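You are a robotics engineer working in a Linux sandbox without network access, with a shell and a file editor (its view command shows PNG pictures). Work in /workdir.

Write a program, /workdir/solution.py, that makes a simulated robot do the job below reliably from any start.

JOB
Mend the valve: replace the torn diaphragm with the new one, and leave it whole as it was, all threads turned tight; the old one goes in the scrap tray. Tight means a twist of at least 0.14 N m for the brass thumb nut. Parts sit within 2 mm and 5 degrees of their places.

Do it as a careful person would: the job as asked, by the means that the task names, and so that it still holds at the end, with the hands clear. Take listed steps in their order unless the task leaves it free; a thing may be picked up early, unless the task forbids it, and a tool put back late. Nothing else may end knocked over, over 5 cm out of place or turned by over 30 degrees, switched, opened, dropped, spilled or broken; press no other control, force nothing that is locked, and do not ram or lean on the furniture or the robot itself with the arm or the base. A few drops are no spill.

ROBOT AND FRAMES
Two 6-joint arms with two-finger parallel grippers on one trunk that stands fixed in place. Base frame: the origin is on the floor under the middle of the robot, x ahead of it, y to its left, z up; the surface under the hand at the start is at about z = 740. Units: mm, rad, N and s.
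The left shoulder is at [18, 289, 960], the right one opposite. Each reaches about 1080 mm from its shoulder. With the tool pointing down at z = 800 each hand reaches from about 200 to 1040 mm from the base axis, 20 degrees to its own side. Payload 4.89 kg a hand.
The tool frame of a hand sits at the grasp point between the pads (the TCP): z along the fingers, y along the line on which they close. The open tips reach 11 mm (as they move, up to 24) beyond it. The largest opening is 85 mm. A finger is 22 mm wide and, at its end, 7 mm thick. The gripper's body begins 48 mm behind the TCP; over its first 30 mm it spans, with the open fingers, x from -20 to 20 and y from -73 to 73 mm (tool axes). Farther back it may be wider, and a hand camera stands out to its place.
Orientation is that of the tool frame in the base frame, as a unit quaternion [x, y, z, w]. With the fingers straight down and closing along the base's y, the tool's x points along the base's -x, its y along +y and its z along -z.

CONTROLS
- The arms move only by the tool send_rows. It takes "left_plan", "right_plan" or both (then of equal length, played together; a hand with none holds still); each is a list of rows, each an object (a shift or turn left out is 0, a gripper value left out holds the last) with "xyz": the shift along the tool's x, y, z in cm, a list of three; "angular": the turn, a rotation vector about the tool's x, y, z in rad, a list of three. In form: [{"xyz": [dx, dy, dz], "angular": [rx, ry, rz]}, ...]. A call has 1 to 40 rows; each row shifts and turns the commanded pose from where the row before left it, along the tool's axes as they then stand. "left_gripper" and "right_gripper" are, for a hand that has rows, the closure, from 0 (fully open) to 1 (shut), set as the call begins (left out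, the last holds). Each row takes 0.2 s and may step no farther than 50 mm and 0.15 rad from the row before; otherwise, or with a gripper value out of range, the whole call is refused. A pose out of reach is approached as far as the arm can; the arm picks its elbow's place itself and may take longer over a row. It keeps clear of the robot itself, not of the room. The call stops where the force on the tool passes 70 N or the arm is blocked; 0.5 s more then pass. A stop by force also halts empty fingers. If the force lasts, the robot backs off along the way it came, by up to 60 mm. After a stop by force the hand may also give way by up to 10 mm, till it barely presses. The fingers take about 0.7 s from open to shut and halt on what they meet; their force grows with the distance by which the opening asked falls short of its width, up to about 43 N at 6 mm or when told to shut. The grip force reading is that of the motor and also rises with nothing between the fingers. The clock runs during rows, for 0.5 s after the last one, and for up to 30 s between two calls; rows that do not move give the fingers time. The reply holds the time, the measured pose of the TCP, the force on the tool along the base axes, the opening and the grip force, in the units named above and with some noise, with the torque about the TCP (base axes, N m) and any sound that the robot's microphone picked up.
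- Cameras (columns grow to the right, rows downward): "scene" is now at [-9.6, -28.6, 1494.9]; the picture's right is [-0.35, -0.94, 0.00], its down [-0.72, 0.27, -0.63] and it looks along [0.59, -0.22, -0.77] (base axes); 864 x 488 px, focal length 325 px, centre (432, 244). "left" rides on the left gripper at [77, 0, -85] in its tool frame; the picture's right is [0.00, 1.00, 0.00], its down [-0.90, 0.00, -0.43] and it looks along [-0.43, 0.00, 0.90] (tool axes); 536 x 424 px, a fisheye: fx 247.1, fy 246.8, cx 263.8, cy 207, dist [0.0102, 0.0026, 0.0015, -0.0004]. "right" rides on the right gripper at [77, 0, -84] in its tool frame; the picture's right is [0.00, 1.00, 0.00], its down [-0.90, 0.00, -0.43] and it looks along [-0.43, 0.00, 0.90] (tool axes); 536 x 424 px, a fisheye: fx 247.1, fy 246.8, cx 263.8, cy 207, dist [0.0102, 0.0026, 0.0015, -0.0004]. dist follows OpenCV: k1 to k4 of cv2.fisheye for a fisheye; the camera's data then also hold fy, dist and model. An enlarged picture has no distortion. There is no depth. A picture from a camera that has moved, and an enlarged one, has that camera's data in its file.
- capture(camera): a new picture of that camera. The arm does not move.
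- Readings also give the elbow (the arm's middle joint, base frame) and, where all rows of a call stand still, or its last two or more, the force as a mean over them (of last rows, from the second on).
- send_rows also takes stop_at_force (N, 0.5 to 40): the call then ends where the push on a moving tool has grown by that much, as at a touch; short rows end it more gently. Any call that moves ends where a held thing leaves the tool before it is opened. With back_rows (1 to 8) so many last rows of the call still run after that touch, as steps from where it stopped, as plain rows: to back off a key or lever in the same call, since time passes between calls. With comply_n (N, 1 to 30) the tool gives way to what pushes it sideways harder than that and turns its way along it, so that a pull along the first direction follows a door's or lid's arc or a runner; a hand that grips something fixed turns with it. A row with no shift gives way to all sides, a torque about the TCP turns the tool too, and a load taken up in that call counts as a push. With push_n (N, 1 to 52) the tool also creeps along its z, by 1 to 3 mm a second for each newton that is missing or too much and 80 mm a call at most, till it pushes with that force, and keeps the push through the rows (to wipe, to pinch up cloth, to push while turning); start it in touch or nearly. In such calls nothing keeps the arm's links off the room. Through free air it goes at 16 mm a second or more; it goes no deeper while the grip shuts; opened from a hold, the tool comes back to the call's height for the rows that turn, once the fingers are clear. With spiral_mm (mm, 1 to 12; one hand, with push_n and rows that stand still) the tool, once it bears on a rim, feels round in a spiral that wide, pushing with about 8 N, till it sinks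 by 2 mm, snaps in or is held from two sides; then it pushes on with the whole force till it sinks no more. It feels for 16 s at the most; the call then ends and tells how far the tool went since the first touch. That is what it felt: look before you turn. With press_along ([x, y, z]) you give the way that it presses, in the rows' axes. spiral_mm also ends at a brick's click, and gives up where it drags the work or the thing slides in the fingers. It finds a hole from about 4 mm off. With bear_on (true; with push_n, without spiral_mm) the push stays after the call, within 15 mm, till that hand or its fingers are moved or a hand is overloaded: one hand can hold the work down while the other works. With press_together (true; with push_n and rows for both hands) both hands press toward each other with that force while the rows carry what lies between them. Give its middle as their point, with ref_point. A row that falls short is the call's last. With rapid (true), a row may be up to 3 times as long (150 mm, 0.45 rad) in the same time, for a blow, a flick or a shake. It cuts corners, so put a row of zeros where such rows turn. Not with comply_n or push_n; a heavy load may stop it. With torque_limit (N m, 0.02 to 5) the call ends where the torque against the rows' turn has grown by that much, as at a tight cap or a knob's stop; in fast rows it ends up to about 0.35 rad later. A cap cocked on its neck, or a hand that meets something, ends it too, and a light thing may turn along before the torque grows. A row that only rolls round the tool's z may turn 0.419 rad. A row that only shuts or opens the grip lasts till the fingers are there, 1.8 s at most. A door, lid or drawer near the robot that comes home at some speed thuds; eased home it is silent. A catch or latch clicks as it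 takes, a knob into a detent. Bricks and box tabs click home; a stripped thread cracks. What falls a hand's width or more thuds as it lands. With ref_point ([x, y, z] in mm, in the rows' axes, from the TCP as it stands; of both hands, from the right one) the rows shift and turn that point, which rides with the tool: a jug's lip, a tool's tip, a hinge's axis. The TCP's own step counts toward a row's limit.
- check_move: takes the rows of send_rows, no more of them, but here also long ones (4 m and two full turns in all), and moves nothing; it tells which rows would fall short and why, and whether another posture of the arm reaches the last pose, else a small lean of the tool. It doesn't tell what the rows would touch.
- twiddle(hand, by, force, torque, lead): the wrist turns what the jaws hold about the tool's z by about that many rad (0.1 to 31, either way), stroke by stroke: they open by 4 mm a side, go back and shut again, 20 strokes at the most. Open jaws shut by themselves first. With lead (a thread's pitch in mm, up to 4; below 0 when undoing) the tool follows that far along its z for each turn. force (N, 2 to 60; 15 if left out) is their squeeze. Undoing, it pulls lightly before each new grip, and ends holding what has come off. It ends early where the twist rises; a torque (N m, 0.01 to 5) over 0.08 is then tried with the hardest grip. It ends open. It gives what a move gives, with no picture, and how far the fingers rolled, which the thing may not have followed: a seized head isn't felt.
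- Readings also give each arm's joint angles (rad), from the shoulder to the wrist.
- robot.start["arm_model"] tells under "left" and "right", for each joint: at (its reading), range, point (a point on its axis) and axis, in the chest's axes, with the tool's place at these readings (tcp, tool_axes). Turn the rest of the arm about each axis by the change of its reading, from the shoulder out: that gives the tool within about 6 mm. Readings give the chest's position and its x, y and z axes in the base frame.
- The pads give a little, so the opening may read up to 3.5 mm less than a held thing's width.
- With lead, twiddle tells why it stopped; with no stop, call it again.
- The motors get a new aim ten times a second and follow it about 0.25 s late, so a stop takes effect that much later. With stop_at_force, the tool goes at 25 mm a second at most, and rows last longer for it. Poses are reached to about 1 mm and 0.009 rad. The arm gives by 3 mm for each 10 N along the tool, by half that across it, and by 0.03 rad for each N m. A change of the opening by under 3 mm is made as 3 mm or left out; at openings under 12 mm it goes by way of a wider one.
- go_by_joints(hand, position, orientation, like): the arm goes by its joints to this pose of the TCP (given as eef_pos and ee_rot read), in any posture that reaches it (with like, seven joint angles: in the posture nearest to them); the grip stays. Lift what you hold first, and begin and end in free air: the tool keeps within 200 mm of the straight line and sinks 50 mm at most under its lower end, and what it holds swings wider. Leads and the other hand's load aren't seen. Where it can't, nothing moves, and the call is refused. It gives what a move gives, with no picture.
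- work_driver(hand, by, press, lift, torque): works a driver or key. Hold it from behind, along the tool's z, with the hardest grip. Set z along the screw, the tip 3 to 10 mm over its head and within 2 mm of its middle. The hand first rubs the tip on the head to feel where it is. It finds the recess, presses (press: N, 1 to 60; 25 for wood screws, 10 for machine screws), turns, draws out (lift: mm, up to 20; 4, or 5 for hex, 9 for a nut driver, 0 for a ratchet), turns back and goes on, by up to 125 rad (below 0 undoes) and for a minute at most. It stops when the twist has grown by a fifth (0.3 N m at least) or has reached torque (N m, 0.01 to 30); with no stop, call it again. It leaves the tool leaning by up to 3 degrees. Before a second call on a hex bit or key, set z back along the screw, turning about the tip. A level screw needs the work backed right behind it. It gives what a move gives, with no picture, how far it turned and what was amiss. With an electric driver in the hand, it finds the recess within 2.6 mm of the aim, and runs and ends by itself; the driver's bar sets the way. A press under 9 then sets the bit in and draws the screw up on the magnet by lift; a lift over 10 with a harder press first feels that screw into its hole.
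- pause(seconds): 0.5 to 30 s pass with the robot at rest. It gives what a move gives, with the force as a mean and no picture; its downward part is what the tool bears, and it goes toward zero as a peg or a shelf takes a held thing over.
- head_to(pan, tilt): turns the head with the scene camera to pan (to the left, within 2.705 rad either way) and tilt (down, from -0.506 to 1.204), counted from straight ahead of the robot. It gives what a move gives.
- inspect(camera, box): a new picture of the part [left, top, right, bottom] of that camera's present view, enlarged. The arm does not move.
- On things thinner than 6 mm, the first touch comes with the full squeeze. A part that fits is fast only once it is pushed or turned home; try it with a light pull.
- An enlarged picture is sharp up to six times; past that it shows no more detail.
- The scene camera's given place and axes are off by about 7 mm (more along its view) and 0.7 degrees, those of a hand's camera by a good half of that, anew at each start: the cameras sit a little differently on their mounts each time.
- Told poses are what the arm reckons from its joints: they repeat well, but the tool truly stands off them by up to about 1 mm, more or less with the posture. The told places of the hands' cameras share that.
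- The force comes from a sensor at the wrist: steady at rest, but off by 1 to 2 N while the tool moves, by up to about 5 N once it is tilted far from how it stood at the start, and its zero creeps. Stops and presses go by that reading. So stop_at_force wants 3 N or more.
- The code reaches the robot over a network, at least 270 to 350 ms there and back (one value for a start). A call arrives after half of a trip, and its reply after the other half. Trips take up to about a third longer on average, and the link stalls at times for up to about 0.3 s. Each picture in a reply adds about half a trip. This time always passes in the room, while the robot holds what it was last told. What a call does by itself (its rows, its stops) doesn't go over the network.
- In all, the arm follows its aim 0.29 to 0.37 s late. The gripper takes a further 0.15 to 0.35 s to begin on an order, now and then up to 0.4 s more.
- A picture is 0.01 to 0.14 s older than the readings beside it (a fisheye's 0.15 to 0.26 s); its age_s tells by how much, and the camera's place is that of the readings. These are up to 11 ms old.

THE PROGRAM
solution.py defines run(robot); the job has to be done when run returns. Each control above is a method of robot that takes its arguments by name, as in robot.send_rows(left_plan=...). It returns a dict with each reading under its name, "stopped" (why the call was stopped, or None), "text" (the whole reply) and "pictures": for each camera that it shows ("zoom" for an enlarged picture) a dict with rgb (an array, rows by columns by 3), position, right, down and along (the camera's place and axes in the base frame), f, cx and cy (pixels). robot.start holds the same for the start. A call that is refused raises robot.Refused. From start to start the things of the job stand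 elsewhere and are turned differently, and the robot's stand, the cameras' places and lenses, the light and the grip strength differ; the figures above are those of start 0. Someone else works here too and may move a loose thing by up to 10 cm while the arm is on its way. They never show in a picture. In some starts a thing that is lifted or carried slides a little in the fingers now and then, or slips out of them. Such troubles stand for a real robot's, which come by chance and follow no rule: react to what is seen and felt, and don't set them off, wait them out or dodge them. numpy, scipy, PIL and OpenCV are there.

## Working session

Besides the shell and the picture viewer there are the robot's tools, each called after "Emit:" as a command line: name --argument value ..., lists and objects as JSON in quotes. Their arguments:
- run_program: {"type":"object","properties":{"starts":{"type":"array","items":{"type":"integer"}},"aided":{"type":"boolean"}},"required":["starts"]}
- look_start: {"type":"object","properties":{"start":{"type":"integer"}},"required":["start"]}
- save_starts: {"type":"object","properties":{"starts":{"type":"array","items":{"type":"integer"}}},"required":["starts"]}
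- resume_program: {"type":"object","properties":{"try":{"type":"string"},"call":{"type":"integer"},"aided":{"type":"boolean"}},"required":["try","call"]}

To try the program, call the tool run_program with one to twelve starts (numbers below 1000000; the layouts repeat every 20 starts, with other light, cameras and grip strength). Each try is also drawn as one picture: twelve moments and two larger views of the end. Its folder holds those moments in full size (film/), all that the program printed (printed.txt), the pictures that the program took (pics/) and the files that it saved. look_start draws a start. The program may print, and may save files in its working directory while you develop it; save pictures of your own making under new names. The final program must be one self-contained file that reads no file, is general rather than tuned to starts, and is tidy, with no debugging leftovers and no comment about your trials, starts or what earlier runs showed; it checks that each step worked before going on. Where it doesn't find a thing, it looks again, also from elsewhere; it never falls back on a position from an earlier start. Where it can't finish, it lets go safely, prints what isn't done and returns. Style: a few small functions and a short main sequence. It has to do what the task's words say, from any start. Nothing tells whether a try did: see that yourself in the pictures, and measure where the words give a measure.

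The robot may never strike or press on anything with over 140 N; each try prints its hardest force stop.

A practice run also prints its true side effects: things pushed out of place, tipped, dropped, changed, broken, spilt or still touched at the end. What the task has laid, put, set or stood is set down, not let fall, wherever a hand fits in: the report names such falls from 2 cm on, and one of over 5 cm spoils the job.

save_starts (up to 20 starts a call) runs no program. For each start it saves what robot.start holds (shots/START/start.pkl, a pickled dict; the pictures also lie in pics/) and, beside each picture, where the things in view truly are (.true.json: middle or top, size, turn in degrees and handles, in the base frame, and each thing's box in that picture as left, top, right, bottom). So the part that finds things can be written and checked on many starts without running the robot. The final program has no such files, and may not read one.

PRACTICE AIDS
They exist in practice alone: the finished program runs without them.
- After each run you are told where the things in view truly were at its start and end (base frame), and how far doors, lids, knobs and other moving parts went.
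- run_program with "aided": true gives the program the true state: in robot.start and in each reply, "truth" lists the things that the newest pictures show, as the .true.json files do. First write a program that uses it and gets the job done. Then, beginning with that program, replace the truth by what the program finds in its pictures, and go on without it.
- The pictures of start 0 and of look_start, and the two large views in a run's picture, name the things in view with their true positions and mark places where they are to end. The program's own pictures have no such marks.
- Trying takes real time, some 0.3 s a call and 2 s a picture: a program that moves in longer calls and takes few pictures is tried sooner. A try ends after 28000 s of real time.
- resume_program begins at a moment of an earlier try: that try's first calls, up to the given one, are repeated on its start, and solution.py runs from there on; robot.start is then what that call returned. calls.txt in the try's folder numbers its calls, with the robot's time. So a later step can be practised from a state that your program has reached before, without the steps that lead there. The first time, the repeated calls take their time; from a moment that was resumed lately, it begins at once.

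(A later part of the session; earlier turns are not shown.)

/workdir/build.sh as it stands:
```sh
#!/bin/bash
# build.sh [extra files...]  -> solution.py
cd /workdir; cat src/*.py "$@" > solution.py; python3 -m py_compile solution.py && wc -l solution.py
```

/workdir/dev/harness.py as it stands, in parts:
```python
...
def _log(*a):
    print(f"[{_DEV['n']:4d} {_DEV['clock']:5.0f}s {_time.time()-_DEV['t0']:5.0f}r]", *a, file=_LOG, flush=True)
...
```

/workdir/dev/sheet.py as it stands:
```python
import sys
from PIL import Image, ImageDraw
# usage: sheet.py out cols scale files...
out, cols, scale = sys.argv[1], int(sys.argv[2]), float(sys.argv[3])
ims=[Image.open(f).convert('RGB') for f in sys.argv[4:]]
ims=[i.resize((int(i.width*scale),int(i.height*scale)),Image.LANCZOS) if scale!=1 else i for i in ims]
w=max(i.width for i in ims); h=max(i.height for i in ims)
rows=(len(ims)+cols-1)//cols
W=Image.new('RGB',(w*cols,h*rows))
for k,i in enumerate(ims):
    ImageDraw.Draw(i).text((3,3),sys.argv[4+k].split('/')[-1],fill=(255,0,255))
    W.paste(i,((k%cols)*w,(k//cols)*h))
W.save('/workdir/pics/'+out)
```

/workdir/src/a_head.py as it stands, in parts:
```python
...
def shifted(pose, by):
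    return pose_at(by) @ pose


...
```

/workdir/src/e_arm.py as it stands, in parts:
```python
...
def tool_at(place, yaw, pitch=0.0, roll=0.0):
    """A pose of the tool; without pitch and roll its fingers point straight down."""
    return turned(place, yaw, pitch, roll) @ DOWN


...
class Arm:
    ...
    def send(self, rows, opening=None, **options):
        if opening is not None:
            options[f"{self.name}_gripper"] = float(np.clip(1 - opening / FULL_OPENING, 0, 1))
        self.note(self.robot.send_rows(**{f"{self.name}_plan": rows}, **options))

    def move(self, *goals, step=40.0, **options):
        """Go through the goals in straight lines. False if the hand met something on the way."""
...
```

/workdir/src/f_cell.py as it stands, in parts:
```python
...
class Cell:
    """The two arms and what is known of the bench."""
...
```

```bash
cd /workdir && cut -c1-200 runs/021_start4/log.txt | grep -v grasp | head -120
```

```text
[ 317   654s    12r] confirm torn diaphragm 1 at [620.37 -51.59 813.39] tilt 0.0 yaw -0.2 | err [ 0.37 -1.59 -0.61] tilt 0 yaw -90.0 True agree [0.88 0.97] ov1
[ 327   676s    32r] hold torn diaphragm [-0.52 -1.08 22.64] lean 1.6  err [ 0.74 -1.41 -0.14] tilt 0 yaw -90.0 True agree [0.96 0.73] ov2
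[ 329   683s    38r]    call send_rows right [ 670.7 -346.1  773.3] F [-0.3, -0.8, 0.2] o 11.5 stopped in row 8 (right hand): the force on the tool changed by as muc 
[ 329   683s    38r] lower torn diaphragm -0.20 xy [-0.36 -0.52] F [-0.3 -0.8  0.2]
[ 334   687s    43r] confirm torn diaphragm 1 at [ 669.93 -346.84  750.85] tilt 0.0 yaw -0.7 | err [-0.07 -0.84 -0.15] tilt 0 yaw -90.0 True agree [0.99 0.91] ov3
[ 334   687s    43r] ===== throw_away torn diaphragm at [ 669.93 -346.84  750.85] tilt 0.0 yaw -0.7 | err [-0.07 -0.84 -0.15] tilt 0 yaw -90.0
[ 338   699s    52r] confirm new diaphragm 1 at [712.7  -16.33 746.23] tilt 0.0 yaw -0.4 | err [-0.3  -0.33 -0.77] tilt 0 yaw -118.0 True agree [0.95 0.94] ov4
[ 347   713s    63r] hold new diaphragm [-0.   -0.32 22.6 ] lean 0.5  err [ 0.35 -0.59 -1.14] tilt 0 yaw -118.0 True agree [0.96 0.57] ov5
[ 351   722s    73r] hold new diaphragm [-0.   -0.32 22.6 ] lean 0.5  err [ 0.53  0.05 -0.92] tilt 1 yaw -117.0 False agree [0.73 0.4 ] ov6
[ 351   722s    73r] insert raised the new diaphragm is not as expected in the fingers
[ 351   722s    73r] PRINT Trying again: the new diaphragm is not as expected in the fingers.
[ 356   730s    83r] hold new diaphragm [-0.   -0.32 22.6 ] lean 0.5  err [ 0.34  0.51 -0.85] tilt 1 yaw -116.0 False agree [0.92 0.38] ov7
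[ 358   738s    90r]    call send_rows left [ 480.8 -189.3  768.7] F [0.2, -0.2, 2.3] o 11.9 stopped in row 11 (left hand): the force on the tool changed by as muc 
[ 358   738s    90r] lower new diaphragm -0.75 xy [0.42 0.63] F [ 0.2 -0.2  2.3]
[ 363   742s    95r] confirm new diaphragm 1 at [ 480.41 -188.83  746.85] tilt 0.0 yaw 0.5 | err [ 0.41  0.17 -0.15] tilt 0 yaw -116.0 True agree [0.93 0.98] ov8
[ 366   746s    98r] confirm new diaphragm 1 at [ 480.48 -188.77  746.85] tilt 0.0 yaw -1.3 | err [ 0.48  0.23 -0.15] tilt 0 yaw -116.0 True agree [0.94 0.97] ov9
[ 375   759s   109r] hold new diaphragm [-0.47 -0.23 21.98] lean -1.0  err [0.15 0.34 0.54] tilt 0 yaw -116.0 True agree [0.95 0.44] ov10
[ 379   768s   119r] hold new diaphragm [-0.47 -0.23 21.98] lean -1.0  err [0.42 0.28 0.65] tilt 1 yaw -99.0 False agree [0.82 0.33] ov11
[ 379   768s   119r] insert raised the new diaphragm is not as expected in the fingers
[ 379   768s   119r] PRINT Trying again: the new diaphragm is not as expected in the fingers.
[ 384   777s   129r] hold new diaphragm [-0.47 -0.23 21.98] lean -1.0  err [ 0.06  0.42 -0.21] tilt 1 yaw -100.0 False agree [0.98 0.39] ov12
[ 386   784s   135r]    call send_rows left [ 479.2 -189.8  769.4] F [0.4, -0.6, 0.7] o 11.5 stopped in row 9 (left hand): the force on the tool changed by as much 
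[ 386   784s   135r] lower new diaphragm 0.58 xy [-0.2  -0.31] F [ 0.4 -0.6  0.7]
[ 391   789s   141r] confirm new diaphragm 1 at [ 479.58 -189.92  746.85] tilt 0.0 yaw 14.7 | err [-0.42  0.08 -0.15] tilt 0 yaw -100.0 True agree [0.94 0.96] ov13
[ 394   792s   144r] confirm new diaphragm 1 at [ 479.74 -190.07  746.85] tilt 0.0 yaw -1.0 | err [-0.26 -0.07 -0.15] tilt 0 yaw -100.0 True agree [0.94 0.97] ov14
[ 403   807s   155r] hold new diaphragm [-0.27 -0.11 21.61] lean -1.8  err [-0.48  0.4   1.02] tilt 0 yaw -100.0 True agree [0.94 0.49] ov15
[ 407   816s   165r] hold new diaphragm [-0.27 -0.11 21.61] lean -1.8  err [-0.47  0.01  0.71] tilt 2 yaw -83.0 False agree [0.74 0.34] ov16
[ 407   816s   165r] insert raised the new diaphragm is not as expected in the fingers
[ 407   816s   165r] PRINT Trying again: the new diaphragm is not as expected in the fingers.
[ 412   824s   174r] hold new diaphragm [-0.71 -0.22 22.32] lean -1.3  err [-0.12 -0.22  0.51] tilt 2 yaw -83.0 True agree [0.89 0.44] ov17
[ 414   831s   179r]    call send_rows left [ 479.1 -190.3  769.6] F [0.5, -0.6, 1.0] o 11.9 stopped in row 9 (left hand): the force on the tool changed by as much 
[ 414   831s   179r] lower new diaphragm 0.45 xy [-0.   -0.97] F [ 0.5 -0.6  1. ]
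[ 419   836s   184r] confirm new diaphragm 1 at [ 479.98 -190.41  746.85] tilt 0.0 yaw 14.4 | err [-0.02  0.59 -0.15] tilt 0 yaw -83.0 True agree [0.93 0.98] ov18
[ 422   839s   187r] confirm new diaphragm 1 at [ 479.93 -190.45  746.85] tilt 0.0 yaw -1.1 | err [-0.07  0.55 -0.15] tilt 0 yaw -83.0 True agree [0.92 0.97] ov19
[ 431   853s   198r] hold new diaphragm [ 0.   0.  22.2] lean 0.0  err [-0.12  0.35 -0.27] tilt 0 yaw -83.0 False agree [0.87 0.37] ov20
[ 435   856s   204r] hold new diaphragm [ 0.   0.  22.2] lean 0.0  err [-0.04  0.54 -0.77] tilt 0 yaw -83.0 False agree [0.97 0.35] ov21
[ 437   865s   210r]    call send_rows left [ 480.2 -190.2  768.7] F [0.0, -1.0, 0.9] o 11.9 stopped in row 11 (left hand): the force on the tool changed by as muc 
[ 437   865s   210r] lower new diaphragm -0.35 xy [ 0.15 -0.09] F [ 0.  -1.   0.9]
[ 442   869s   215r] confirm new diaphragm 1 at [ 480.03 -189.81  746.85] tilt 0.0 yaw -2.1 | err [ 0.03  0.19 -0.15] tilt 0 yaw -83.0 True agree [0.93 0.99] ov22
[ 445   872s   219r] confirm new diaphragm 1 at [ 480.44 -189.68  746.85] tilt 0.0 yaw -1.2 | err [ 0.44  0.32 -0.15] tilt 0 yaw -83.0 True agree [0.93 0.98] ov23
[ 454   887s   230r] hold new diaphragm [-0.47 -0.22 22.11] lean -0.0  err [-0.3  -0.09 -0.53] tilt 0 yaw -84.0 True agree [0.91 0.43] ov24
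[ 458   896s   240r] hold new diaphragm [-0.47 -0.22 22.11] lean -0.0  err [-0.26 -0.18 -0.54] tilt 0 yaw -67.0 False agree [0.85 0.35] ov25
[ 458   896s   240r] insert raised the new diaphragm is not as expected in the fingers
[ 458   896s   240r] PRINT Trying again: the new diaphragm is not as expected in the fingers.
[ 463   904s   249r] hold new diaphragm [-0.47 -0.22 22.11] lean -0.0  err [ 0.04  0.03 -0.22] tilt 0 yaw -68.0 False agree [0.91 0.39] ov26
[ 465   912s   254r]    call send_rows left [ 479.5 -190.1  768.9] F [0.2, -0.9, 1.6] o 11.9 stopped in row 9 (left hand): the force on the tool changed by as much 
[ 465   912s   254r] lower new diaphragm -0.06 xy [-0.23 -0.42] F [ 0.2 -0.9  1.6]
[ 470   916s   259r] confirm new diaphragm 1 at [ 480.11 -190.04  746.85] tilt 0.0 yaw 14.6 | err [ 0.11 -0.04 -0.15] tilt 0 yaw -68.0 True agree [0.94 0.99] ov27
[ 473   920s   262r] confirm new diaphragm 1 at [ 479.91 -189.85  746.85] tilt 0.0 yaw -1.2 | err [-0.09  0.15 -0.15] tilt 0 yaw -68.0 True agree [0.94 0.96] ov28
[ 482   933s   273r] hold new diaphragm [ 0.54 -0.26 20.92] lean -2.0  err [-0.07  0.08  1.01] tilt 0 yaw -67.0 True agree [0.95 0.43] ov29
[ 486   943s   282r] hold new diaphragm [-0.02 -0.37 22.02] lean -1.1  err [-0.27 -0.6  -0.16] tilt 2 yaw -50.0 True agree [0.8  0.45] ov30
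[ 492   953s   291r]    call send_rows left [619.9 -49.7 836.4] F [1.3, -0.9, 1.2] o 11.5 stopped in row 9 (left hand): the force on the tool changed by as much 
[ 492   953s   291r] lower new diaphragm 1.00 xy [ 0.07 -0.14] F [ 1.3 -0.9  1.2]
[ 492   953s   291r] inserted at [620.05 -50.11 813.39] tilt 0.0 yaw 15.4 | err [ 0.05 -0.11 -0.61] tilt 1 yaw -50.0
[ 500   966s   302r] confirm new diaphragm 2 at [620.44 -49.72 813.56] tilt 0.6 yaw 14.2 | err [-0.56  0.28 -0.44] tilt 0 yaw -50.0 True agree [0.91 0.98] ov32
[ 500   966s   302r] ===== put_in new diaphragm at [620.44 -49.72 813.56] tilt 0.6 yaw 14.2 | err [-0.56  0.28 -0.44] tilt 0 yaw -50.0
[ 503   971s   307r] confirm thrust pad 1 at [ 459.93 -109.18  747.  ] tilt 0.0 yaw 1.4 | err [-0.07 -0.18  0.  ] tilt 0 yaw -90.0 True agree [0.97 0.86] ov33
[ 509   981s   316r] hold thrust pad [-0.9  -0.22 19.42] lean -0.3  err [ 0.58 -0.26 -0.48] tilt 0 yaw -90.0 True agree [0.94 0.89] ov34
[ 513   991s   328r] hold thrust pad [ 0.59  0.06 17.75] lean -1.2  err [-0.88  1.14  0.97] tilt 1 yaw -76.0 True agree [0.85 0.77] ov35
[ 517   997s   334r]    call send_rows left [620.6 -49.7 844.1] F [-0.7, -0.2, 1.3] o 25.9 stopped in row 3 (left hand): the force on the tool changed by as much 
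[ 517   997s   334r] lower thrust pad 9.80 xy [0.39 0.58] F [-0.7 -0.2  1.3]
[ 520   998s   338r] hold thrust pad [ 0.07 -0.07 18.36] lean -1.5  err [-0.29  0.43 -0.12] tilt 1 yaw -76.0 True agree [0.79 0.77] ov36
[ 526  1007s   347r]    call send_rows left [621.1 -50.4 844.9] F [0.5, 0.0, 0.6] o 25.9 stopped in row 2 (left hand): the force on the tool changed by as much 
[ 526  1007s   347r] lower thrust pad 10.00 xy [ 0.68 -0.55] F [0.5 0.  0.6]
[ 529  1008s   351r] hold thrust pad [ 0.53  0.04 17.78] lean -2.2  err [-0.94  1.12  1.13] tilt 1 yaw -76.0 True agree [0.78 0.77] ov37
[ 535  1017s   359r]    call send_rows left [620.4 -50.  844. ] F [-0.3, -0.2, 1.0] o 25.9 stopped in row 2 (left hand): the force on the tool changed by as much 
[ 535  1017s   359r] lower thrust pad 9.68 xy [ 0.15 -0.53] F [-0.3 -0.2  1. ]
[ 538  1018s   363r] hold thrust pad [ 0.42  0.02 17.82] lean -3.1  err [-0.51  0.4   1.08] tilt 0 yaw -76.0 True agree [0.83 0.77] ov38
[ 545  1029s   374r]    call send_rows left [619.3 -49.8 835.5] F [0.4, -0.8, 1.3] o 25.9 stopped in row 7 (left hand): the force on the tool changed by as much 
[ 545  1029s   374r] lower thrust pad 1.14 xy [ 0.09 -0.55] F [ 0.4 -0.8  1.3]
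[ 545  1029s   374r] inserted at [620.05 -50.11 816.54] tilt 0.0 yaw 15.4 | err [-0.95 -0.11 -0.46] tilt 1 yaw -76.0
[ 553  1042s   386r] confirm thrust pad 2 at [620.76 -50.16 816.28] tilt 0.6 yaw 12.9 | err [-0.24 -0.16 -0.72] tilt 0 yaw -76.0 True agree [0.94 0.98] ov40
[ 553  1042s   386r] ===== put_in thrust pad at [620.76 -50.16 816.28] tilt 0.6 yaw 12.9 | err [-0.24 -0.16 -0.72] tilt 0 yaw -76.0
[ 556  1048s   391r] confirm guide plate 1 at [ 580.47 -189.95  746.  ] tilt 0.0 yaw 1.3 | err [-0.53  0.05  0.  ] tilt 0 yaw -89.0 True agree [0.89 0.89] ov41
[ 565  1062s   403r] hold guide plate [-0.07 -0.39 16.56] lean 0.2  err [ 0.25 -0.46 -0.44] tilt 0 yaw -89.0 True agree [0.88 0.89] ov42
[ 568  1068s   410r] hold guide plate [-0.27 -0.32 16.86] lean 0.4  err [-0.33  0.15 -0.03] tilt 0 yaw -90.0 True agree [0.82 0.93] ov43
[ 576  1084s   425r]    call send_rows left [619.3 -49.7 833.4] F [-3.7, 1.1, 3.3] o 56.2 stopped in row 8 (left hand): the force on the tool changed by as much 
[ 576  1084s   425r] lower guide plate 1.00 xy [-0.6   0.09] F [-3.7  1.1  3.3]
[ 576  1084s   425r] inserted at [620.05 -50.11 815.54] tilt 0.0 yaw 0.4 | err [ 1.05 -0.11 -1.46] tilt 0 yaw -90.0
[ 584  1096s   436r] confirm guide plate 2 at [619.33 -50.15 815.95] tilt 1.6 yaw 0.8 | err [ 0.33 -0.15 -0.05] tilt 0 yaw -90.0 True agree [0.84 0.98] ov45
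[ 584  1096s   436r] ===== put_in guide plate at [619.33 -50.15 815.95] tilt 1.6 yaw 0.8 | err [ 0.33 -0.15 -0.05] tilt 0 yaw -90.0
[ 587  1100s   440r] confirm air cylinder 1 at [460.85  24.61 755.  ] tilt 0.0 yaw 0.9 | err [-0.15  0.61  0.  ] tilt 0 yaw -90.0 True agree [1.   0.91] ov46
[ 596  1114s   452r] hold air cylinder [-0.44 -0.35  9.97] lean 0.3  err [ 0.02  0.47 -0.61] tilt 0 yaw -89.0 True agree [0.9  0.93] ov47
[ 599  1120s   463r] hold air cylinder [-0.56 -0.36 10.03] lean 0.3  err [-0.21 -0.09 -0.88] tilt 0 yaw -90.0 True agree [0.9  0.93] ov48
[ 607  1136s   485r]    call send_rows left [620.1 -49.6 848.4] F [0.1, -1.4, -1.4] o 56.2 stopped in row 8 (left hand): the force on the tool changed by as much 
[ 607  1136s   485r] lower air cylinder 1.83 xy [-0.31  0.01] F [ 0.1 -1.4 -1.4]
[ 610  1137s   490r] hold air cylinder [-0.29 -0.38  9.83] lean 0.1  err [-0.01  0.06 -0.63] tilt 0 yaw -90.0 True agree [0.85 0.87] ov49
[ 616  1146s   503r]    call send_rows left [620.6 -50.2 850.6] F [-1.2, -0.8, -2.1] o 56.2 stopped in row 3 (left hand): the force on the tool changed by as much 
[ 616  1146s   503r] lower air cylinder 4.23 xy [-0.53 -0.36] F [-1.2 -0.8 -2.1]
[ 619  1148s   508r] hold air cylinder [-0.37 -0.38  9.87] lean 0.2  err [-0.44  0.6  -0.03] tilt 0 yaw -90.0 True agree [0.86 0.88] ov50
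[ 625  1157s   521r]    call send_rows left [620.3 -49.6 853. ] F [-3.9, -2.7, -3.4] o 56.2 stopped in row 4 (left hand): the force on the tool changed by as much 
[ 625  1157s   521r] lower air cylinder 6.59 xy [-0.48 -0.44] F [-3.9 -2.7 -3.4]
[ 628  1158s   526r] hold air cylinder [-0.4  -0.39  9.91] lean 0.1  err [-0.74  0.06  0.07] tilt 0 yaw -90.0 True agree [0.86 0.87] ov51
[ 634  1167s   538r]    call send_rows left [620.  -49.5 853.4] F [-0.1, -1.7, -2.9] o 56.2 stopped in row 2 (left hand): the force on the tool changed by as much 
[ 634  1167s   538r] lower air cylinder 6.95 xy [-0.09 -0.37] F [-0.1 -1.7 -2.9]
[ 637  1168s   543r] hold air cylinder [-0.47 -0.39  9.92] lean 0.0  err [ 0.4  -0.04 -0.04] tilt 0 yaw -90.0 True agree [0.87 0.89] ov52
[ 644  1180s   559r]    call send_rows left [620.2 -49.6 846.7] F [1.4, -0.4, -1.0] o 56.2 stopped in row 9 (left hand): the force on the tool changed by as much 
[ 644  1180s   559r] lower air cylinder 0.24 xy [0.46 0.05] F [ 1.4 -0.4 -1. ]
[ 644  1180s   559r] inserted at [620.09 -55.61 836.54] tilt 0.0 yaw 0.4 | err [ 0.09 -0.61 -0.46] tilt 0 yaw -90.0
[ 652  1194s   572r] confirm air cylinder 2 at [620.43 -55.08 836.6 ] tilt 0.4 yaw 0.6 | err [ 0.43 -0.08 -0.4 ] tilt 0 yaw -90.0 True agree [0.97 0.89] ov54
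[ 652  1194s   572r] ===== put_in air cylinder at [620.43 -55.08 836.6 ] tilt 0.4 yaw 0.6 | err [ 0.43 -0.08 -0.4 ] tilt 0 yaw -90.0
[ 658  1206s   582r] confirm stroke sleeve 2 at [619.75 -49.64 851.34] tilt 0.4 yaw 2.7 | err [-0.25  0.36 -0.66] tilt 0 yaw -90.0 True agree [0.94 0.86] ov56
[ 658  1206s   582r] ===== put_in stroke sleeve at [619.75 -49.64 851.34] tilt 0.4 yaw 2.7 | err [-0.25  0.36 -0.66] tilt 0 yaw -90.0
[ 658  1206s   582r] ===== check_in stroke sleeve at [619.75 -49.64 851.34] tilt 0.4 yaw 2.7 | err [-0.25  0.36 -0.66] tilt 0 yaw -90.0
[ 661  1212s   587r] confirm cover 1 at [559.93  89.68 750.25] tilt 0.0 yaw 0.6 | err [-0.07 -0.32  0.25] tilt 0 yaw -90.0 True agree [1.   0.99] ov57
[ 670  1226s   600r] hold cover [ 0.38 -0.29 12.97] lean -0.2  err [-0.53 -0.01 -0.21] tilt 0 yaw -90.0 True agree [0.94 0.99] ov58
[ 673  1232s   608r] hold cover [ 0.25 -0.34 13.14] lean -0.0  err [ 0.21  0.11 -0.54] tilt 0 yaw -90.0 True agree [0.9  0.99] ov59
[ 681  1247s   625r]    call send_rows left [619.9 -49.8 875.3] F [0.8, -0.3, -0.9] o 56.2 stopped in row 10 (left hand): the force on the tool changed by as muc 
[ 681  1247s   625r] lower cover 0.37 xy [-0.39 -0.03] F [ 0.8 -0.3 -0.9]
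[ 681  1247s   625r] inserted at [620.05 -50.11 861.79] tilt 0.0 yaw 0.4 | err [ 1.05 -0.11 -0.21] tilt 0 yaw -90.0
[ 689  1258s   636r] confirm cover 2 at [619.6  -49.53 861.9 ] tilt 0.1 yaw 0.5 | err [ 0.6   0.47 -0.1 ] tilt 0 yaw -90.0 True agree [0.96 0.76] ov61
[ 689  1258s   636r] ===== put_in cover at [619.6  -49.53 861.9 ] tilt 0.1 yaw 0.5 | err [ 0.6   0.47 -0.1 ] tilt 0 yaw -90.0
[ 692  1264s   641r] confirm front thumb nut 1 at [499.51 -50.67 747.5 ] tilt 0.0 yaw -5.9 | err [-0.49  0.33  0.5 ] tilt 0 yaw -121.0 True agree [0.99 0.93] ov62
[ 701  1278s   654r] hold front thumb nut [-1.86 -0.3  20.7 ] lean -1.1  err [ 0.94 -0.97 -1.24] tilt 1 yaw -121.0 True agree [0.93 0.89] ov63
[ 704  1286s   667r] hold front thumb nut [-2.01 -0.27 20.86] lean -1.2  err [-0.27  1.46 -1.34] tilt 1 yaw 36.0 True agree [0.98 0.92] ov64
[ 710  1296s   678r]    call send_rows left [602.1 -32.6 903.4] F [-0.7, 0.2, -1.5] o 21.2 stopped in row 8 (left hand): the force on the tool changed by as much 
[ 710  1296s   678r] lower front thumb nut -1.45 xy [0.19 0.9 ] F [-0.7  0.2 -1.5]
[ 710  1296s   678r] inserted at [600.9  -31.26 884.04] tilt 0.0 yaw 150.4 | err [-0.1  -0.26  0.04] tilt 0 yaw 43.0
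[ 719  1317s   700r] confirm front thumb nut 2 at [601.   -30.94 883.98] tilt 0.8 yaw 145.0 | err [-0.    0.06 -0.02] tilt 0 yaw 103.0 True agree [0.94 0.98] ov66
[ 728  1336s   717r] stroke 1 o 20.5 F [ 3.6 -0.7  0.2]  err [-0.1  -0.26 -0.71] tilt 0 yaw 155.0
```

```bash
cd /workdir && cut -c1-200 runs/021_start4/log.txt | grep -v grasp | tail -n +121;  python3 dev/sheet.py a.png 5 0.62 runs/021_start4/ov_0{05,06,11,30,35,36,43,48,64,56}_*.jpg
```

```text
[ 737  1353s   734r] stroke 1 o 20.5 F [0.7 2.2 0.1]  err [-0.1  -0.26 -0.39] tilt 0 yaw -160.0
[ 746  1371s   749r] stroke 1 o 20.5 F [-0.4 -0.2 -2.1]  err [-0.1  -0.26 -0.08] tilt 0 yaw -115.0
[ 755  1389s   766r] stroke 1 o 20.5 F [ 0.5  0.7 -0.3]  err [-0.1  -0.26  0.23] tilt 0 yaw -70.0
[ 764  1406s   784r] stroke 1 o 20.9 F [0.4 0.8 1. ]  err [-0.1  -0.26 -0.46] tilt 0 yaw -21.0
[ 773  1423s   801r] stroke 1 o 21.2 F [ 0.5 -0.5  0.4]  err [-0.1  -0.26 -0.14] tilt 0 yaw 28.0
[ 782  1440s   817r] stroke 1 o 22.0 F [-1.1  4.  -0.2]  err [-0.1  -0.26  0.17] tilt 0 yaw 87.0
[ 791  1455s   836r]    call send_rows left [600.5 -31.5 897.7] F [-0.7, -1.0, 0.8] o 20.5 stopped in row 3 (left hand): the torque grew by the amount asked; the 
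[ 791  1455s   836r] stroke 1 o 20.5 F [-1.4  0.   0.4]  err [-0.1  -0.26  0.04] tilt 0 yaw 73.0
[ 799  1468s   849r] confirm front thumb nut 2 at [601.14 -30.88 879.07] tilt 1.0 yaw -4.6 | err [0.14 0.12 0.07] tilt 0 yaw 73.0 True agree [0.94 0.98] ov68
[ 799  1468s   849r] ===== screw_on front thumb nut at [601.14 -30.88 879.07] tilt 1.0 yaw -4.6 | err [0.14 0.12 0.07] tilt 0 yaw 73.0
[ 802  1474s   854r] confirm back thumb nut 1 at [ 520.   -129.76  747.5 ] tilt 0.0 yaw 5.2 | err [0.   0.24 0.5 ] tilt 0 yaw -81.0 True agree [0.99 0.84] ov69
[ 811  1488s   866r] hold back thumb nut [-1.45 -0.26 20.47] lean -0.9  err [ 1.73 -0.4  -2.52] tilt 0 yaw -80.0 True agree [0.94 0.88] ov70
[ 814  1496s   878r] hold back thumb nut [-0.84 -0.19 19.72] lean -1.3  err [ 0.12  1.05 -1.39] tilt 1 yaw 80.0 True agree [0.98 0.94] ov71
[ 820  1507s   889r]    call send_rows left [639.  -69.7 902.5] F [0.7, -0.7, 0.6] o 21.6 stopped in row 10 (left hand): the force on the tool changed by as muc 
[ 820  1507s   889r] lower back thumb nut -1.24 xy [-0.67  0.47] F [ 0.7 -0.7  0.6]
[ 820  1507s   889r] inserted at [639.19 -68.97 884.04] tilt 0.0 yaw 165.4 | err [0.19 0.03 0.04] tilt 0 yaw 82.0
[ 829  1528s   909r] confirm back thumb nut 2 at [639.08 -68.93 883.14] tilt 1.1 yaw 160.3 | err [ 0.08  0.07 -0.86] tilt 0 yaw 143.0 True agree [0.96 0.99] ov73
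[ 838  1548s   924r] stroke 1 o 20.5 F [-0.5 -0.8 -0.2]  err [ 0.19  0.03 -0.54] tilt 0 yaw -162.0
[ 847  1565s   940r] stroke 1 o 20.5 F [-0.1  0.7 -2.9]  err [ 0.19  0.03 -0.23] tilt 0 yaw -116.0
[ 856  1584s   958r] stroke 1 o 20.5 F [ 0.  -1.  -2.1]  err [ 0.19  0.03 -0.92] tilt 0 yaw -70.0
[ 865  1603s   981r] stroke 1 o 21.2 F [ 1.   1.  -2.1]  err [ 0.19  0.03 -0.61] tilt 0 yaw -20.0
[ 874  1622s  1000r] stroke 1 o 21.6 F [ 1.   0.3 -3.5]  err [ 0.19  0.03 -0.29] tilt 0 yaw 29.0
[ 883  1641s  1022r] stroke 1 o 22.0 F [-0.3 -0.3 -2.5]  err [0.19 0.03 0.04] tilt 0 yaw 82.0
[ 892  1656s  1041r]    call send_rows left [638.7 -69.4 897.5] F [1.1, -1.6, 0.8] o 20.5 stopped in row 3 (left hand): the torque grew by the amount asked; the 
[ 892  1656s  1041r] stroke 1 o 20.5 F [ 0.2 -0.4  0.6]  err [0.19 0.03 0.04] tilt 0 yaw 66.0
[ 900  1670s  1055r] confirm back thumb nut 2 at [639.08 -69.   879.23] tilt 1.4 yaw -4.6 | err [ 0.08 -0.    0.23] tilt 0 yaw 66.0 True agree [0.97 0.99] ov75
[ 900  1670s  1055r] ===== screw_on back thumb nut at [639.08 -69.   879.23] tilt 1.4 yaw -4.6 | err [ 0.08 -0.    0.23] tilt 0 yaw 66.0
[ 908  1695s  1092r]    call twiddle left [600.7 -31.  897.1] F [1.7, -0.9, 0.7] o 31.3 the twist at the wrist rose to the torque asked for 
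[ 910  1698s  1094r] ===== tighten front thumb nut at [601.14 -30.88 879.07] tilt 1.0 yaw -4.6 | err [0.14 0.12 0.07] tilt 0 yaw 65.0
[ 918  1722s  1133r]    call twiddle left [639.1 -68.9 897.2] F [0.6, -0.8, 1.1] o 32.4 the twist at the wrist rose to the torque asked for 
[ 920  1724s  1135r] ===== tighten back thumb nut at [639.08 -69.   879.23] tilt 1.4 yaw -4.6 | err [ 0.08 -0.    0.23] tilt 0 yaw 44.0
[ 922  1731s  1139r] end
```

View /workdir/pics/a.png

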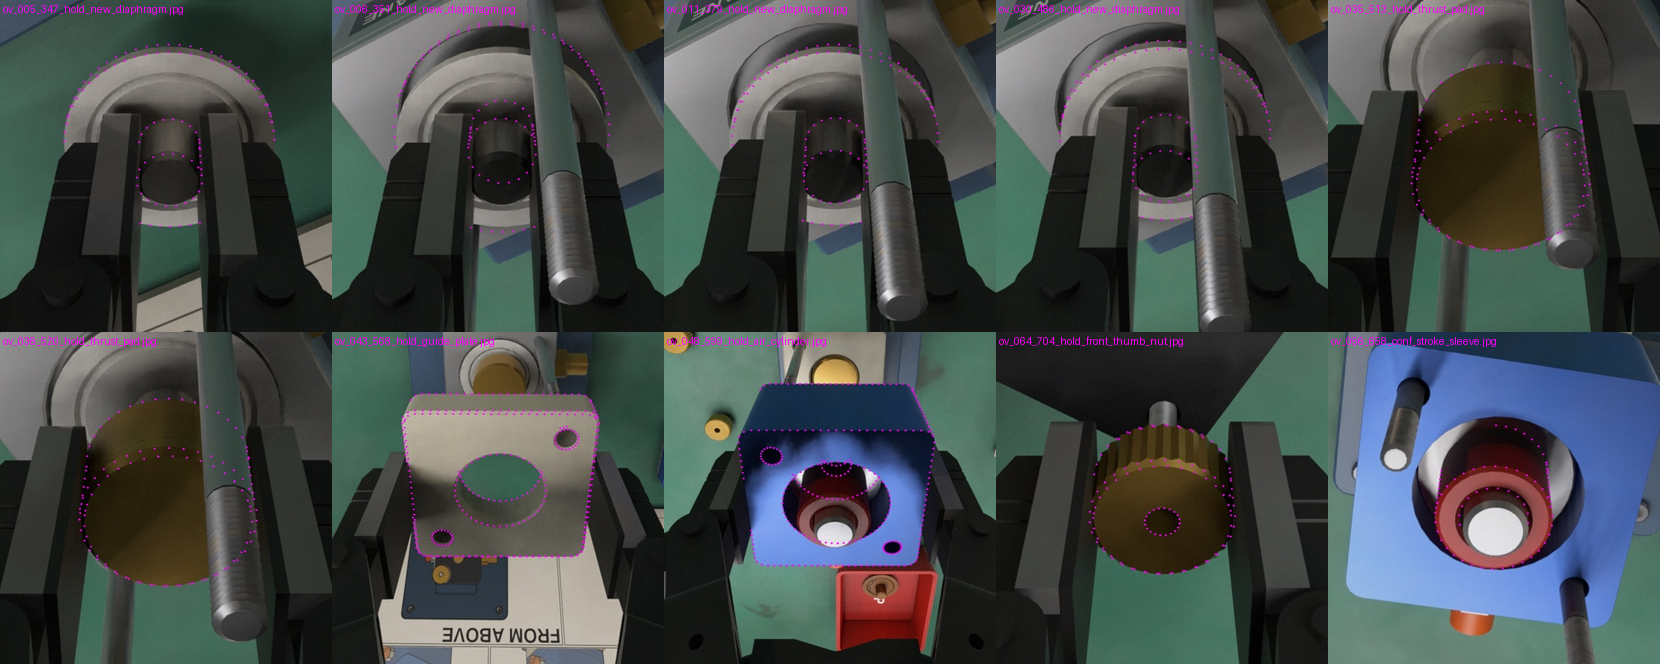

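```bash
cd /workdir/dev && cat > s_r.py <<'E'
def _scenario(robot):
    cell=Cell(robot); L=cell.arms[0]
    L.move(tool_at((620,50,950),-0.5))
    cmd=L.pose.copy()
    def go(d,n=1,tag='',**o):
        nonlocal cmd
        r=cmd[:3,:3].T@np.array(d,float)/10/n
        L.send([{'xyz':r.tolist()}]*n,**o); cmd=shifted(cmd,d)
        e=np.linalg.inv(cmd)@L.pose
        _log(tag,d,n,'err',(L.pose-cmd)[:3,3],'rot',np.degrees(Rotation.from_matrix(e[:3,:3]).as_rotvec()),'F',L.force,L.stopped)
    for k in range(3): go((0,0,0))
    for k in range(5): go((0,0,-8),8,'guard',stop_at_force=8)
    for k in range(3): go((0,0,0))
    for k in range(3): go((0,0,13),3)
    for k in range(5): go((0,0,-8),2)
    for k in range(6): go((0.3,0,0))
    for k in range(6): go((-0.3,0,0))
    for k in range(4): go((0,0.5,0))
    for k in range(8): go((0,0,-1),1,'guard',stop_at_force=8)
    for k in range(3):
        go((0,0,30),2); go((0,0,-30),6,'guard',stop_at_force=8)
E
cd .. && ./build.sh dev/harness.py dev/s_r.py
```

```text
1495 solution.py
```

Emit:
run_program --starts '[4]' --aided true

```text
start 4: the program ran to its end; ended at 75 s after 50 calls; force stops 0; side effects: none; picture: runs/022_start4/film.png
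truly, at the start (base frame, mm): new diaphragm middle [713.0, -16.0, 747.0], turned -118.0 degrees; guide plate middle [620.0, -50.0, 816.0], turned -90.0 degrees; air cylinder middle [620.0, -56.0, 837.0], turned -90.0 degrees; valve cover middle [620.0, -50.0, 862.0], turned -90.0 degrees; brass thumb nut middle [601.0, -31.0, 879.0], turned -90.0 degrees; brass thumb nut middle [639.0, -69.0, 879.0], turned -90.0 degrees; scrap top [670.0, -350.0, 744.0], turned -90.0 degrees; scrap tray middle [670.0, -350.0, 757.0], turned -90.0 degrees; leaflet middle [862.0, 45.0, 873.0], turned -91.0 degrees
truly, at the end (base frame, mm): new diaphragm middle [713.0, -16.0, 747.0], turned -118.0 degrees; guide plate middle [620.0, -50.0, 816.0], turned -90.0 degrees; air cylinder middle [620.0, -56.0, 837.0], turned -90.0 degrees; valve cover middle [620.0, -50.0, 862.0], turned -90.0 degrees; brass thumb nut middle [601.0, -31.0, 879.0], turned -90.0 degrees; brass thumb nut middle [639.0, -69.0, 879.0], turned -90.0 degrees; scrap top [670.0, -350.0, 744.0], turned -90.0 degrees; leaflet middle [862.0, 45.0, 873.0], turned -91.0 degrees; scrap tray middle [670.0, -350.0, 757.0], turned -90.0 degrees
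```

```bash
cd /workdir && cut -c20-140 runs/022_start4/log.txt
```

```text
]  (0, 0, 0) 1 err [-0.2  0.2 -0.4] rot [ 0.22 -0.06 -0.11] F [ 0.17 -0.14  1.03] None
]  (0, 0, 0) 1 err [-0.2  0.2 -0.4] rot [ 0.11 -0.03 -0.11] F [ 0.16 -0.12  1.01] None
]  (0, 0, 0) 1 err [-0.2  0.2 -0.4] rot [ 0.11 -0.03 -0.11] F [ 0.14 -0.08  1.03] None
] guard (0, 0, -8) 8 err [-0.2 -0.1  0. ] rot [ 0.22 -0.06 -0.11] F [ 0.4 -0.2  1.8] None
] guard (0, 0, -8) 8 err [ 0.  -0.5 -0.4] rot [ 0.11 -0.03 -0.11] F [0.6 0.2 0.3] None
] guard (0, 0, -8) 8 err [ 0.1 -0.1  0. ] rot [ 0.22 -0.06 -0.11] F [0.1 0.  0.6] None
] guard (0, 0, -8) 8 err [ 0.5  0.4 -0.7] rot [ 0.22 -0.06 -0.11] F [0.1 0.7 1.4] None
] guard (0, 0, -8) 8 err [ 0.3  0.4 -0.5] rot [ 0.22 -0.06 -0.11] F [ 0.  -0.5  0.7] None
]  (0, 0, 0) 1 err [ 0.3  0.4 -0.4] rot [ 0.22 -0.06 -0.11] F [-0.31 -0.23  0.91] None
]  (0, 0, 0) 1 err [ 0.3  0.4 -0.4] rot [ 0.11 -0.03 -0.11] F [-0.29 -0.24  0.93] None
]  (0, 0, 0) 1 err [ 0.3  0.4 -0.4] rot [ 0.11 -0.03 -0.11] F [-0.27 -0.23  0.9 ] None
]  (0, 0, 13) 3 err [ 0.4  0.2 -0.7] rot [ 0.11 -0.03 -0.11] F [ 0.3 -0.3 -0.2] None
]  (0, 0, 13) 3 err [ 0.2  0.2 -0.9] rot [ 0.11 -0.03 -0.11] F [ 0.2 -0.5  0.5] None
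]  (0, 0, 13) 3 err [ 0.5  0.1 -0.2] rot [ 0.11 -0.03 -0.11] F [0.2 0.2 0.9] None
]  (0, 0, -8) 2 err [ 0.3  0.4 -0.7] rot [ 0.22 -0.06 -0.11] F [ 0.9 -0.1  1.1] None
]  (0, 0, -8) 2 err [ 0.1  0.3 -0.7] rot [ 0.11 -0.03 -0.11] F [ 0.3 -0.4  0.7] None
]  (0, 0, -8) 2 err [ 0.3  0.1 -0.6] rot [ 0.22 -0.06 -0.11] F [-0.1 -0.9  1. ] None
]  (0, 0, -8) 2 err [ 0.4 -0.1 -0.4] rot [ 0.22 -0.06 -0.11] F [1.  0.5 1.6] None
]  (0, 0, -8) 2 err [ 0.4  0.  -0.6] rot [ 0.22 -0.06 -0.11] F [0.1 0.  1. ] None
]  (0.3, 0, 0) 1 err [ 0.1  0.  -0.5] rot [ 0.11 -0.03 -0.11] F [ 0.4 -0.4  0.9] None
]  (0.3, 0, 0) 1 err [-0.2  0.1 -0.5] rot [ 0.11 -0.03 -0.11] F [ 0.  -0.1  1.2] None
]  (0.3, 0, 0) 1 err [ 0.4 -0.1 -0.5] rot [ 0.22 -0.06 -0.11] F [ 0.7 -0.3  0.9] None
]  (0.3, 0, 0) 1 err [ 0.1 -0.1 -0.5] rot [ 0.11 -0.03 -0.11] F [ 0.1 -0.2  0.8] None
]  (0.3, 0, 0) 1 err [-0.2 -0.1 -0.6] rot [ 0.11 -0.03 -0.11] F [ 0.5 -0.4  0.8] None
]  (0.3, 0, 0) 1 err [ 0.4 -0.5 -0.5] rot [ 0.22 -0.06 -0.11] F [ 0.7 -0.2  1.2] None
]  (-0.3, 0, 0) 1 err [ 0.7 -0.5 -0.6] rot [ 0.11 -0.03 -0.11] F [ 0.8 -0.1  1.1] None
]  (-0.3, 0, 0) 1 err [ 0.  -0.3 -0.5] rot [ 0.11 -0.03 -0.11] F [ 1.1 -0.5  1. ] None
]  (-0.3, 0, 0) 1 err [ 0.4 -0.3 -0.5] rot [ 0.22 -0.06 -0.11] F [ 1.2 -0.3  1.1] None
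]  (-0.3, 0, 0) 1 err [ 0.7 -0.3 -0.5] rot [ 0.11 -0.03 -0.11] F [ 1.3 -0.5  1.3] None
]  (-0.3, 0, 0) 1 err [-0.1 -0.1 -0.8] rot [ 0.11 -0.03 -0.11] F [0.3 0.2 0.9] None
]  (-0.3, 0, 0) 1 err [ 0.2 -0.1 -0.8] rot [ 0.22 -0.06 -0.11] F [0.3 0.5 0.8] None
]  (0, 0.5, 0) 1 err [ 0.2 -0.6 -0.8] rot [ 0.22 -0.06 -0.11] F [0.6 0.2 1.5] None
]  (0, 0.5, 0) 1 err [ 0.2  0.  -0.6] rot [ 0.22 -0.06 -0.11] F [0.3 0.3 0.7] None
]  (0, 0.5, 0) 1 err [ 0.2 -0.5 -0.6] rot [ 0.22 -0.06 -0.11] F [0.2 0.3 1.1] None
]  (0, 0.5, 0) 1 err [ 0.   0.1 -0.6] rot [ 0.22 -0.06 -0.11] F [-0.1  0.2  1.3] None
] guard (0, 0, -1) 1 err [-0.4  0.  -0.7] rot [ 0.11 -0.03 -0.11] F [0.  0.7 1.5] None
] guard (0, 0, -1) 1 err [-0.1  0.2 -0.7] rot [ 0.22 -0.06 -0.11] F [0.5 0.  1.2] None
] guard (0, 0, -1) 1 err [-0.2  0.1 -0.7] rot [ 0.11 -0.03 -0.11] F [0.  0.3 1.1] None
] guard (0, 0, -1) 1 err [-0.1  0.2 -0.7] rot [ 0.11 -0.03 -0.11] F [ 0.4 -0.2  0.5] None
] guard (0, 0, -1) 1 err [-0.2  0.3 -0.5] rot [ 0.22 -0.06 -0.11] F [ 0.1 -0.3  0.5] None
] guard (0, 0, -1) 1 err [-0.1  0.1 -0.7] rot [ 0.22 -0.06 -0.11] F [0.3 0.9 1.1] None
] guard (0, 0, -1) 1 err [-0.2  0.1 -0.5] rot [ 0.22 -0.06 -0.11] F [0.9 0.9 1.1] None
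] guard (0, 0, -1) 1 err [-0.3  0.  -0.5] rot [ 0.22 -0.06 -0.11] F [0.4 0.2 1.4] None
]  (0, 0, 30) 2 err [ 0.5 -0.1 -0.3] rot [ 0.08 -0.14 -0.11] F [0.7 0.  0.8] None
] guard (0, 0, -30) 6 err [ 0.4 -0.1 -0.3] rot [ 0.22 -0.06 -0.11] F [0.8 0.1 0.9] None
]  (0, 0, 30) 2 err [ 0.1  0.1 -0.3] rot [ 0.08 -0.14 -0.11] F [ 1.3 -0.2  0.1] None
] guard (0, 0, -30) 6 err [ 0.  -0.1 -0.1] rot [ 0.22 -0.06 -0.11] F [0.9 0.2 0.6] None
]  (0, 0, 30) 2 err [ 0.2  0.5 -0.4] rot [ 0.08 -0.14 -0.11] F [-0.3 -0.1  1.1] None
] guard (0, 0, -30) 6 err [ 0.2  0.3 -0.3] rot [ 0.22 -0.06 -0.11] F [0.3 0.3 0.8] None
] end
```

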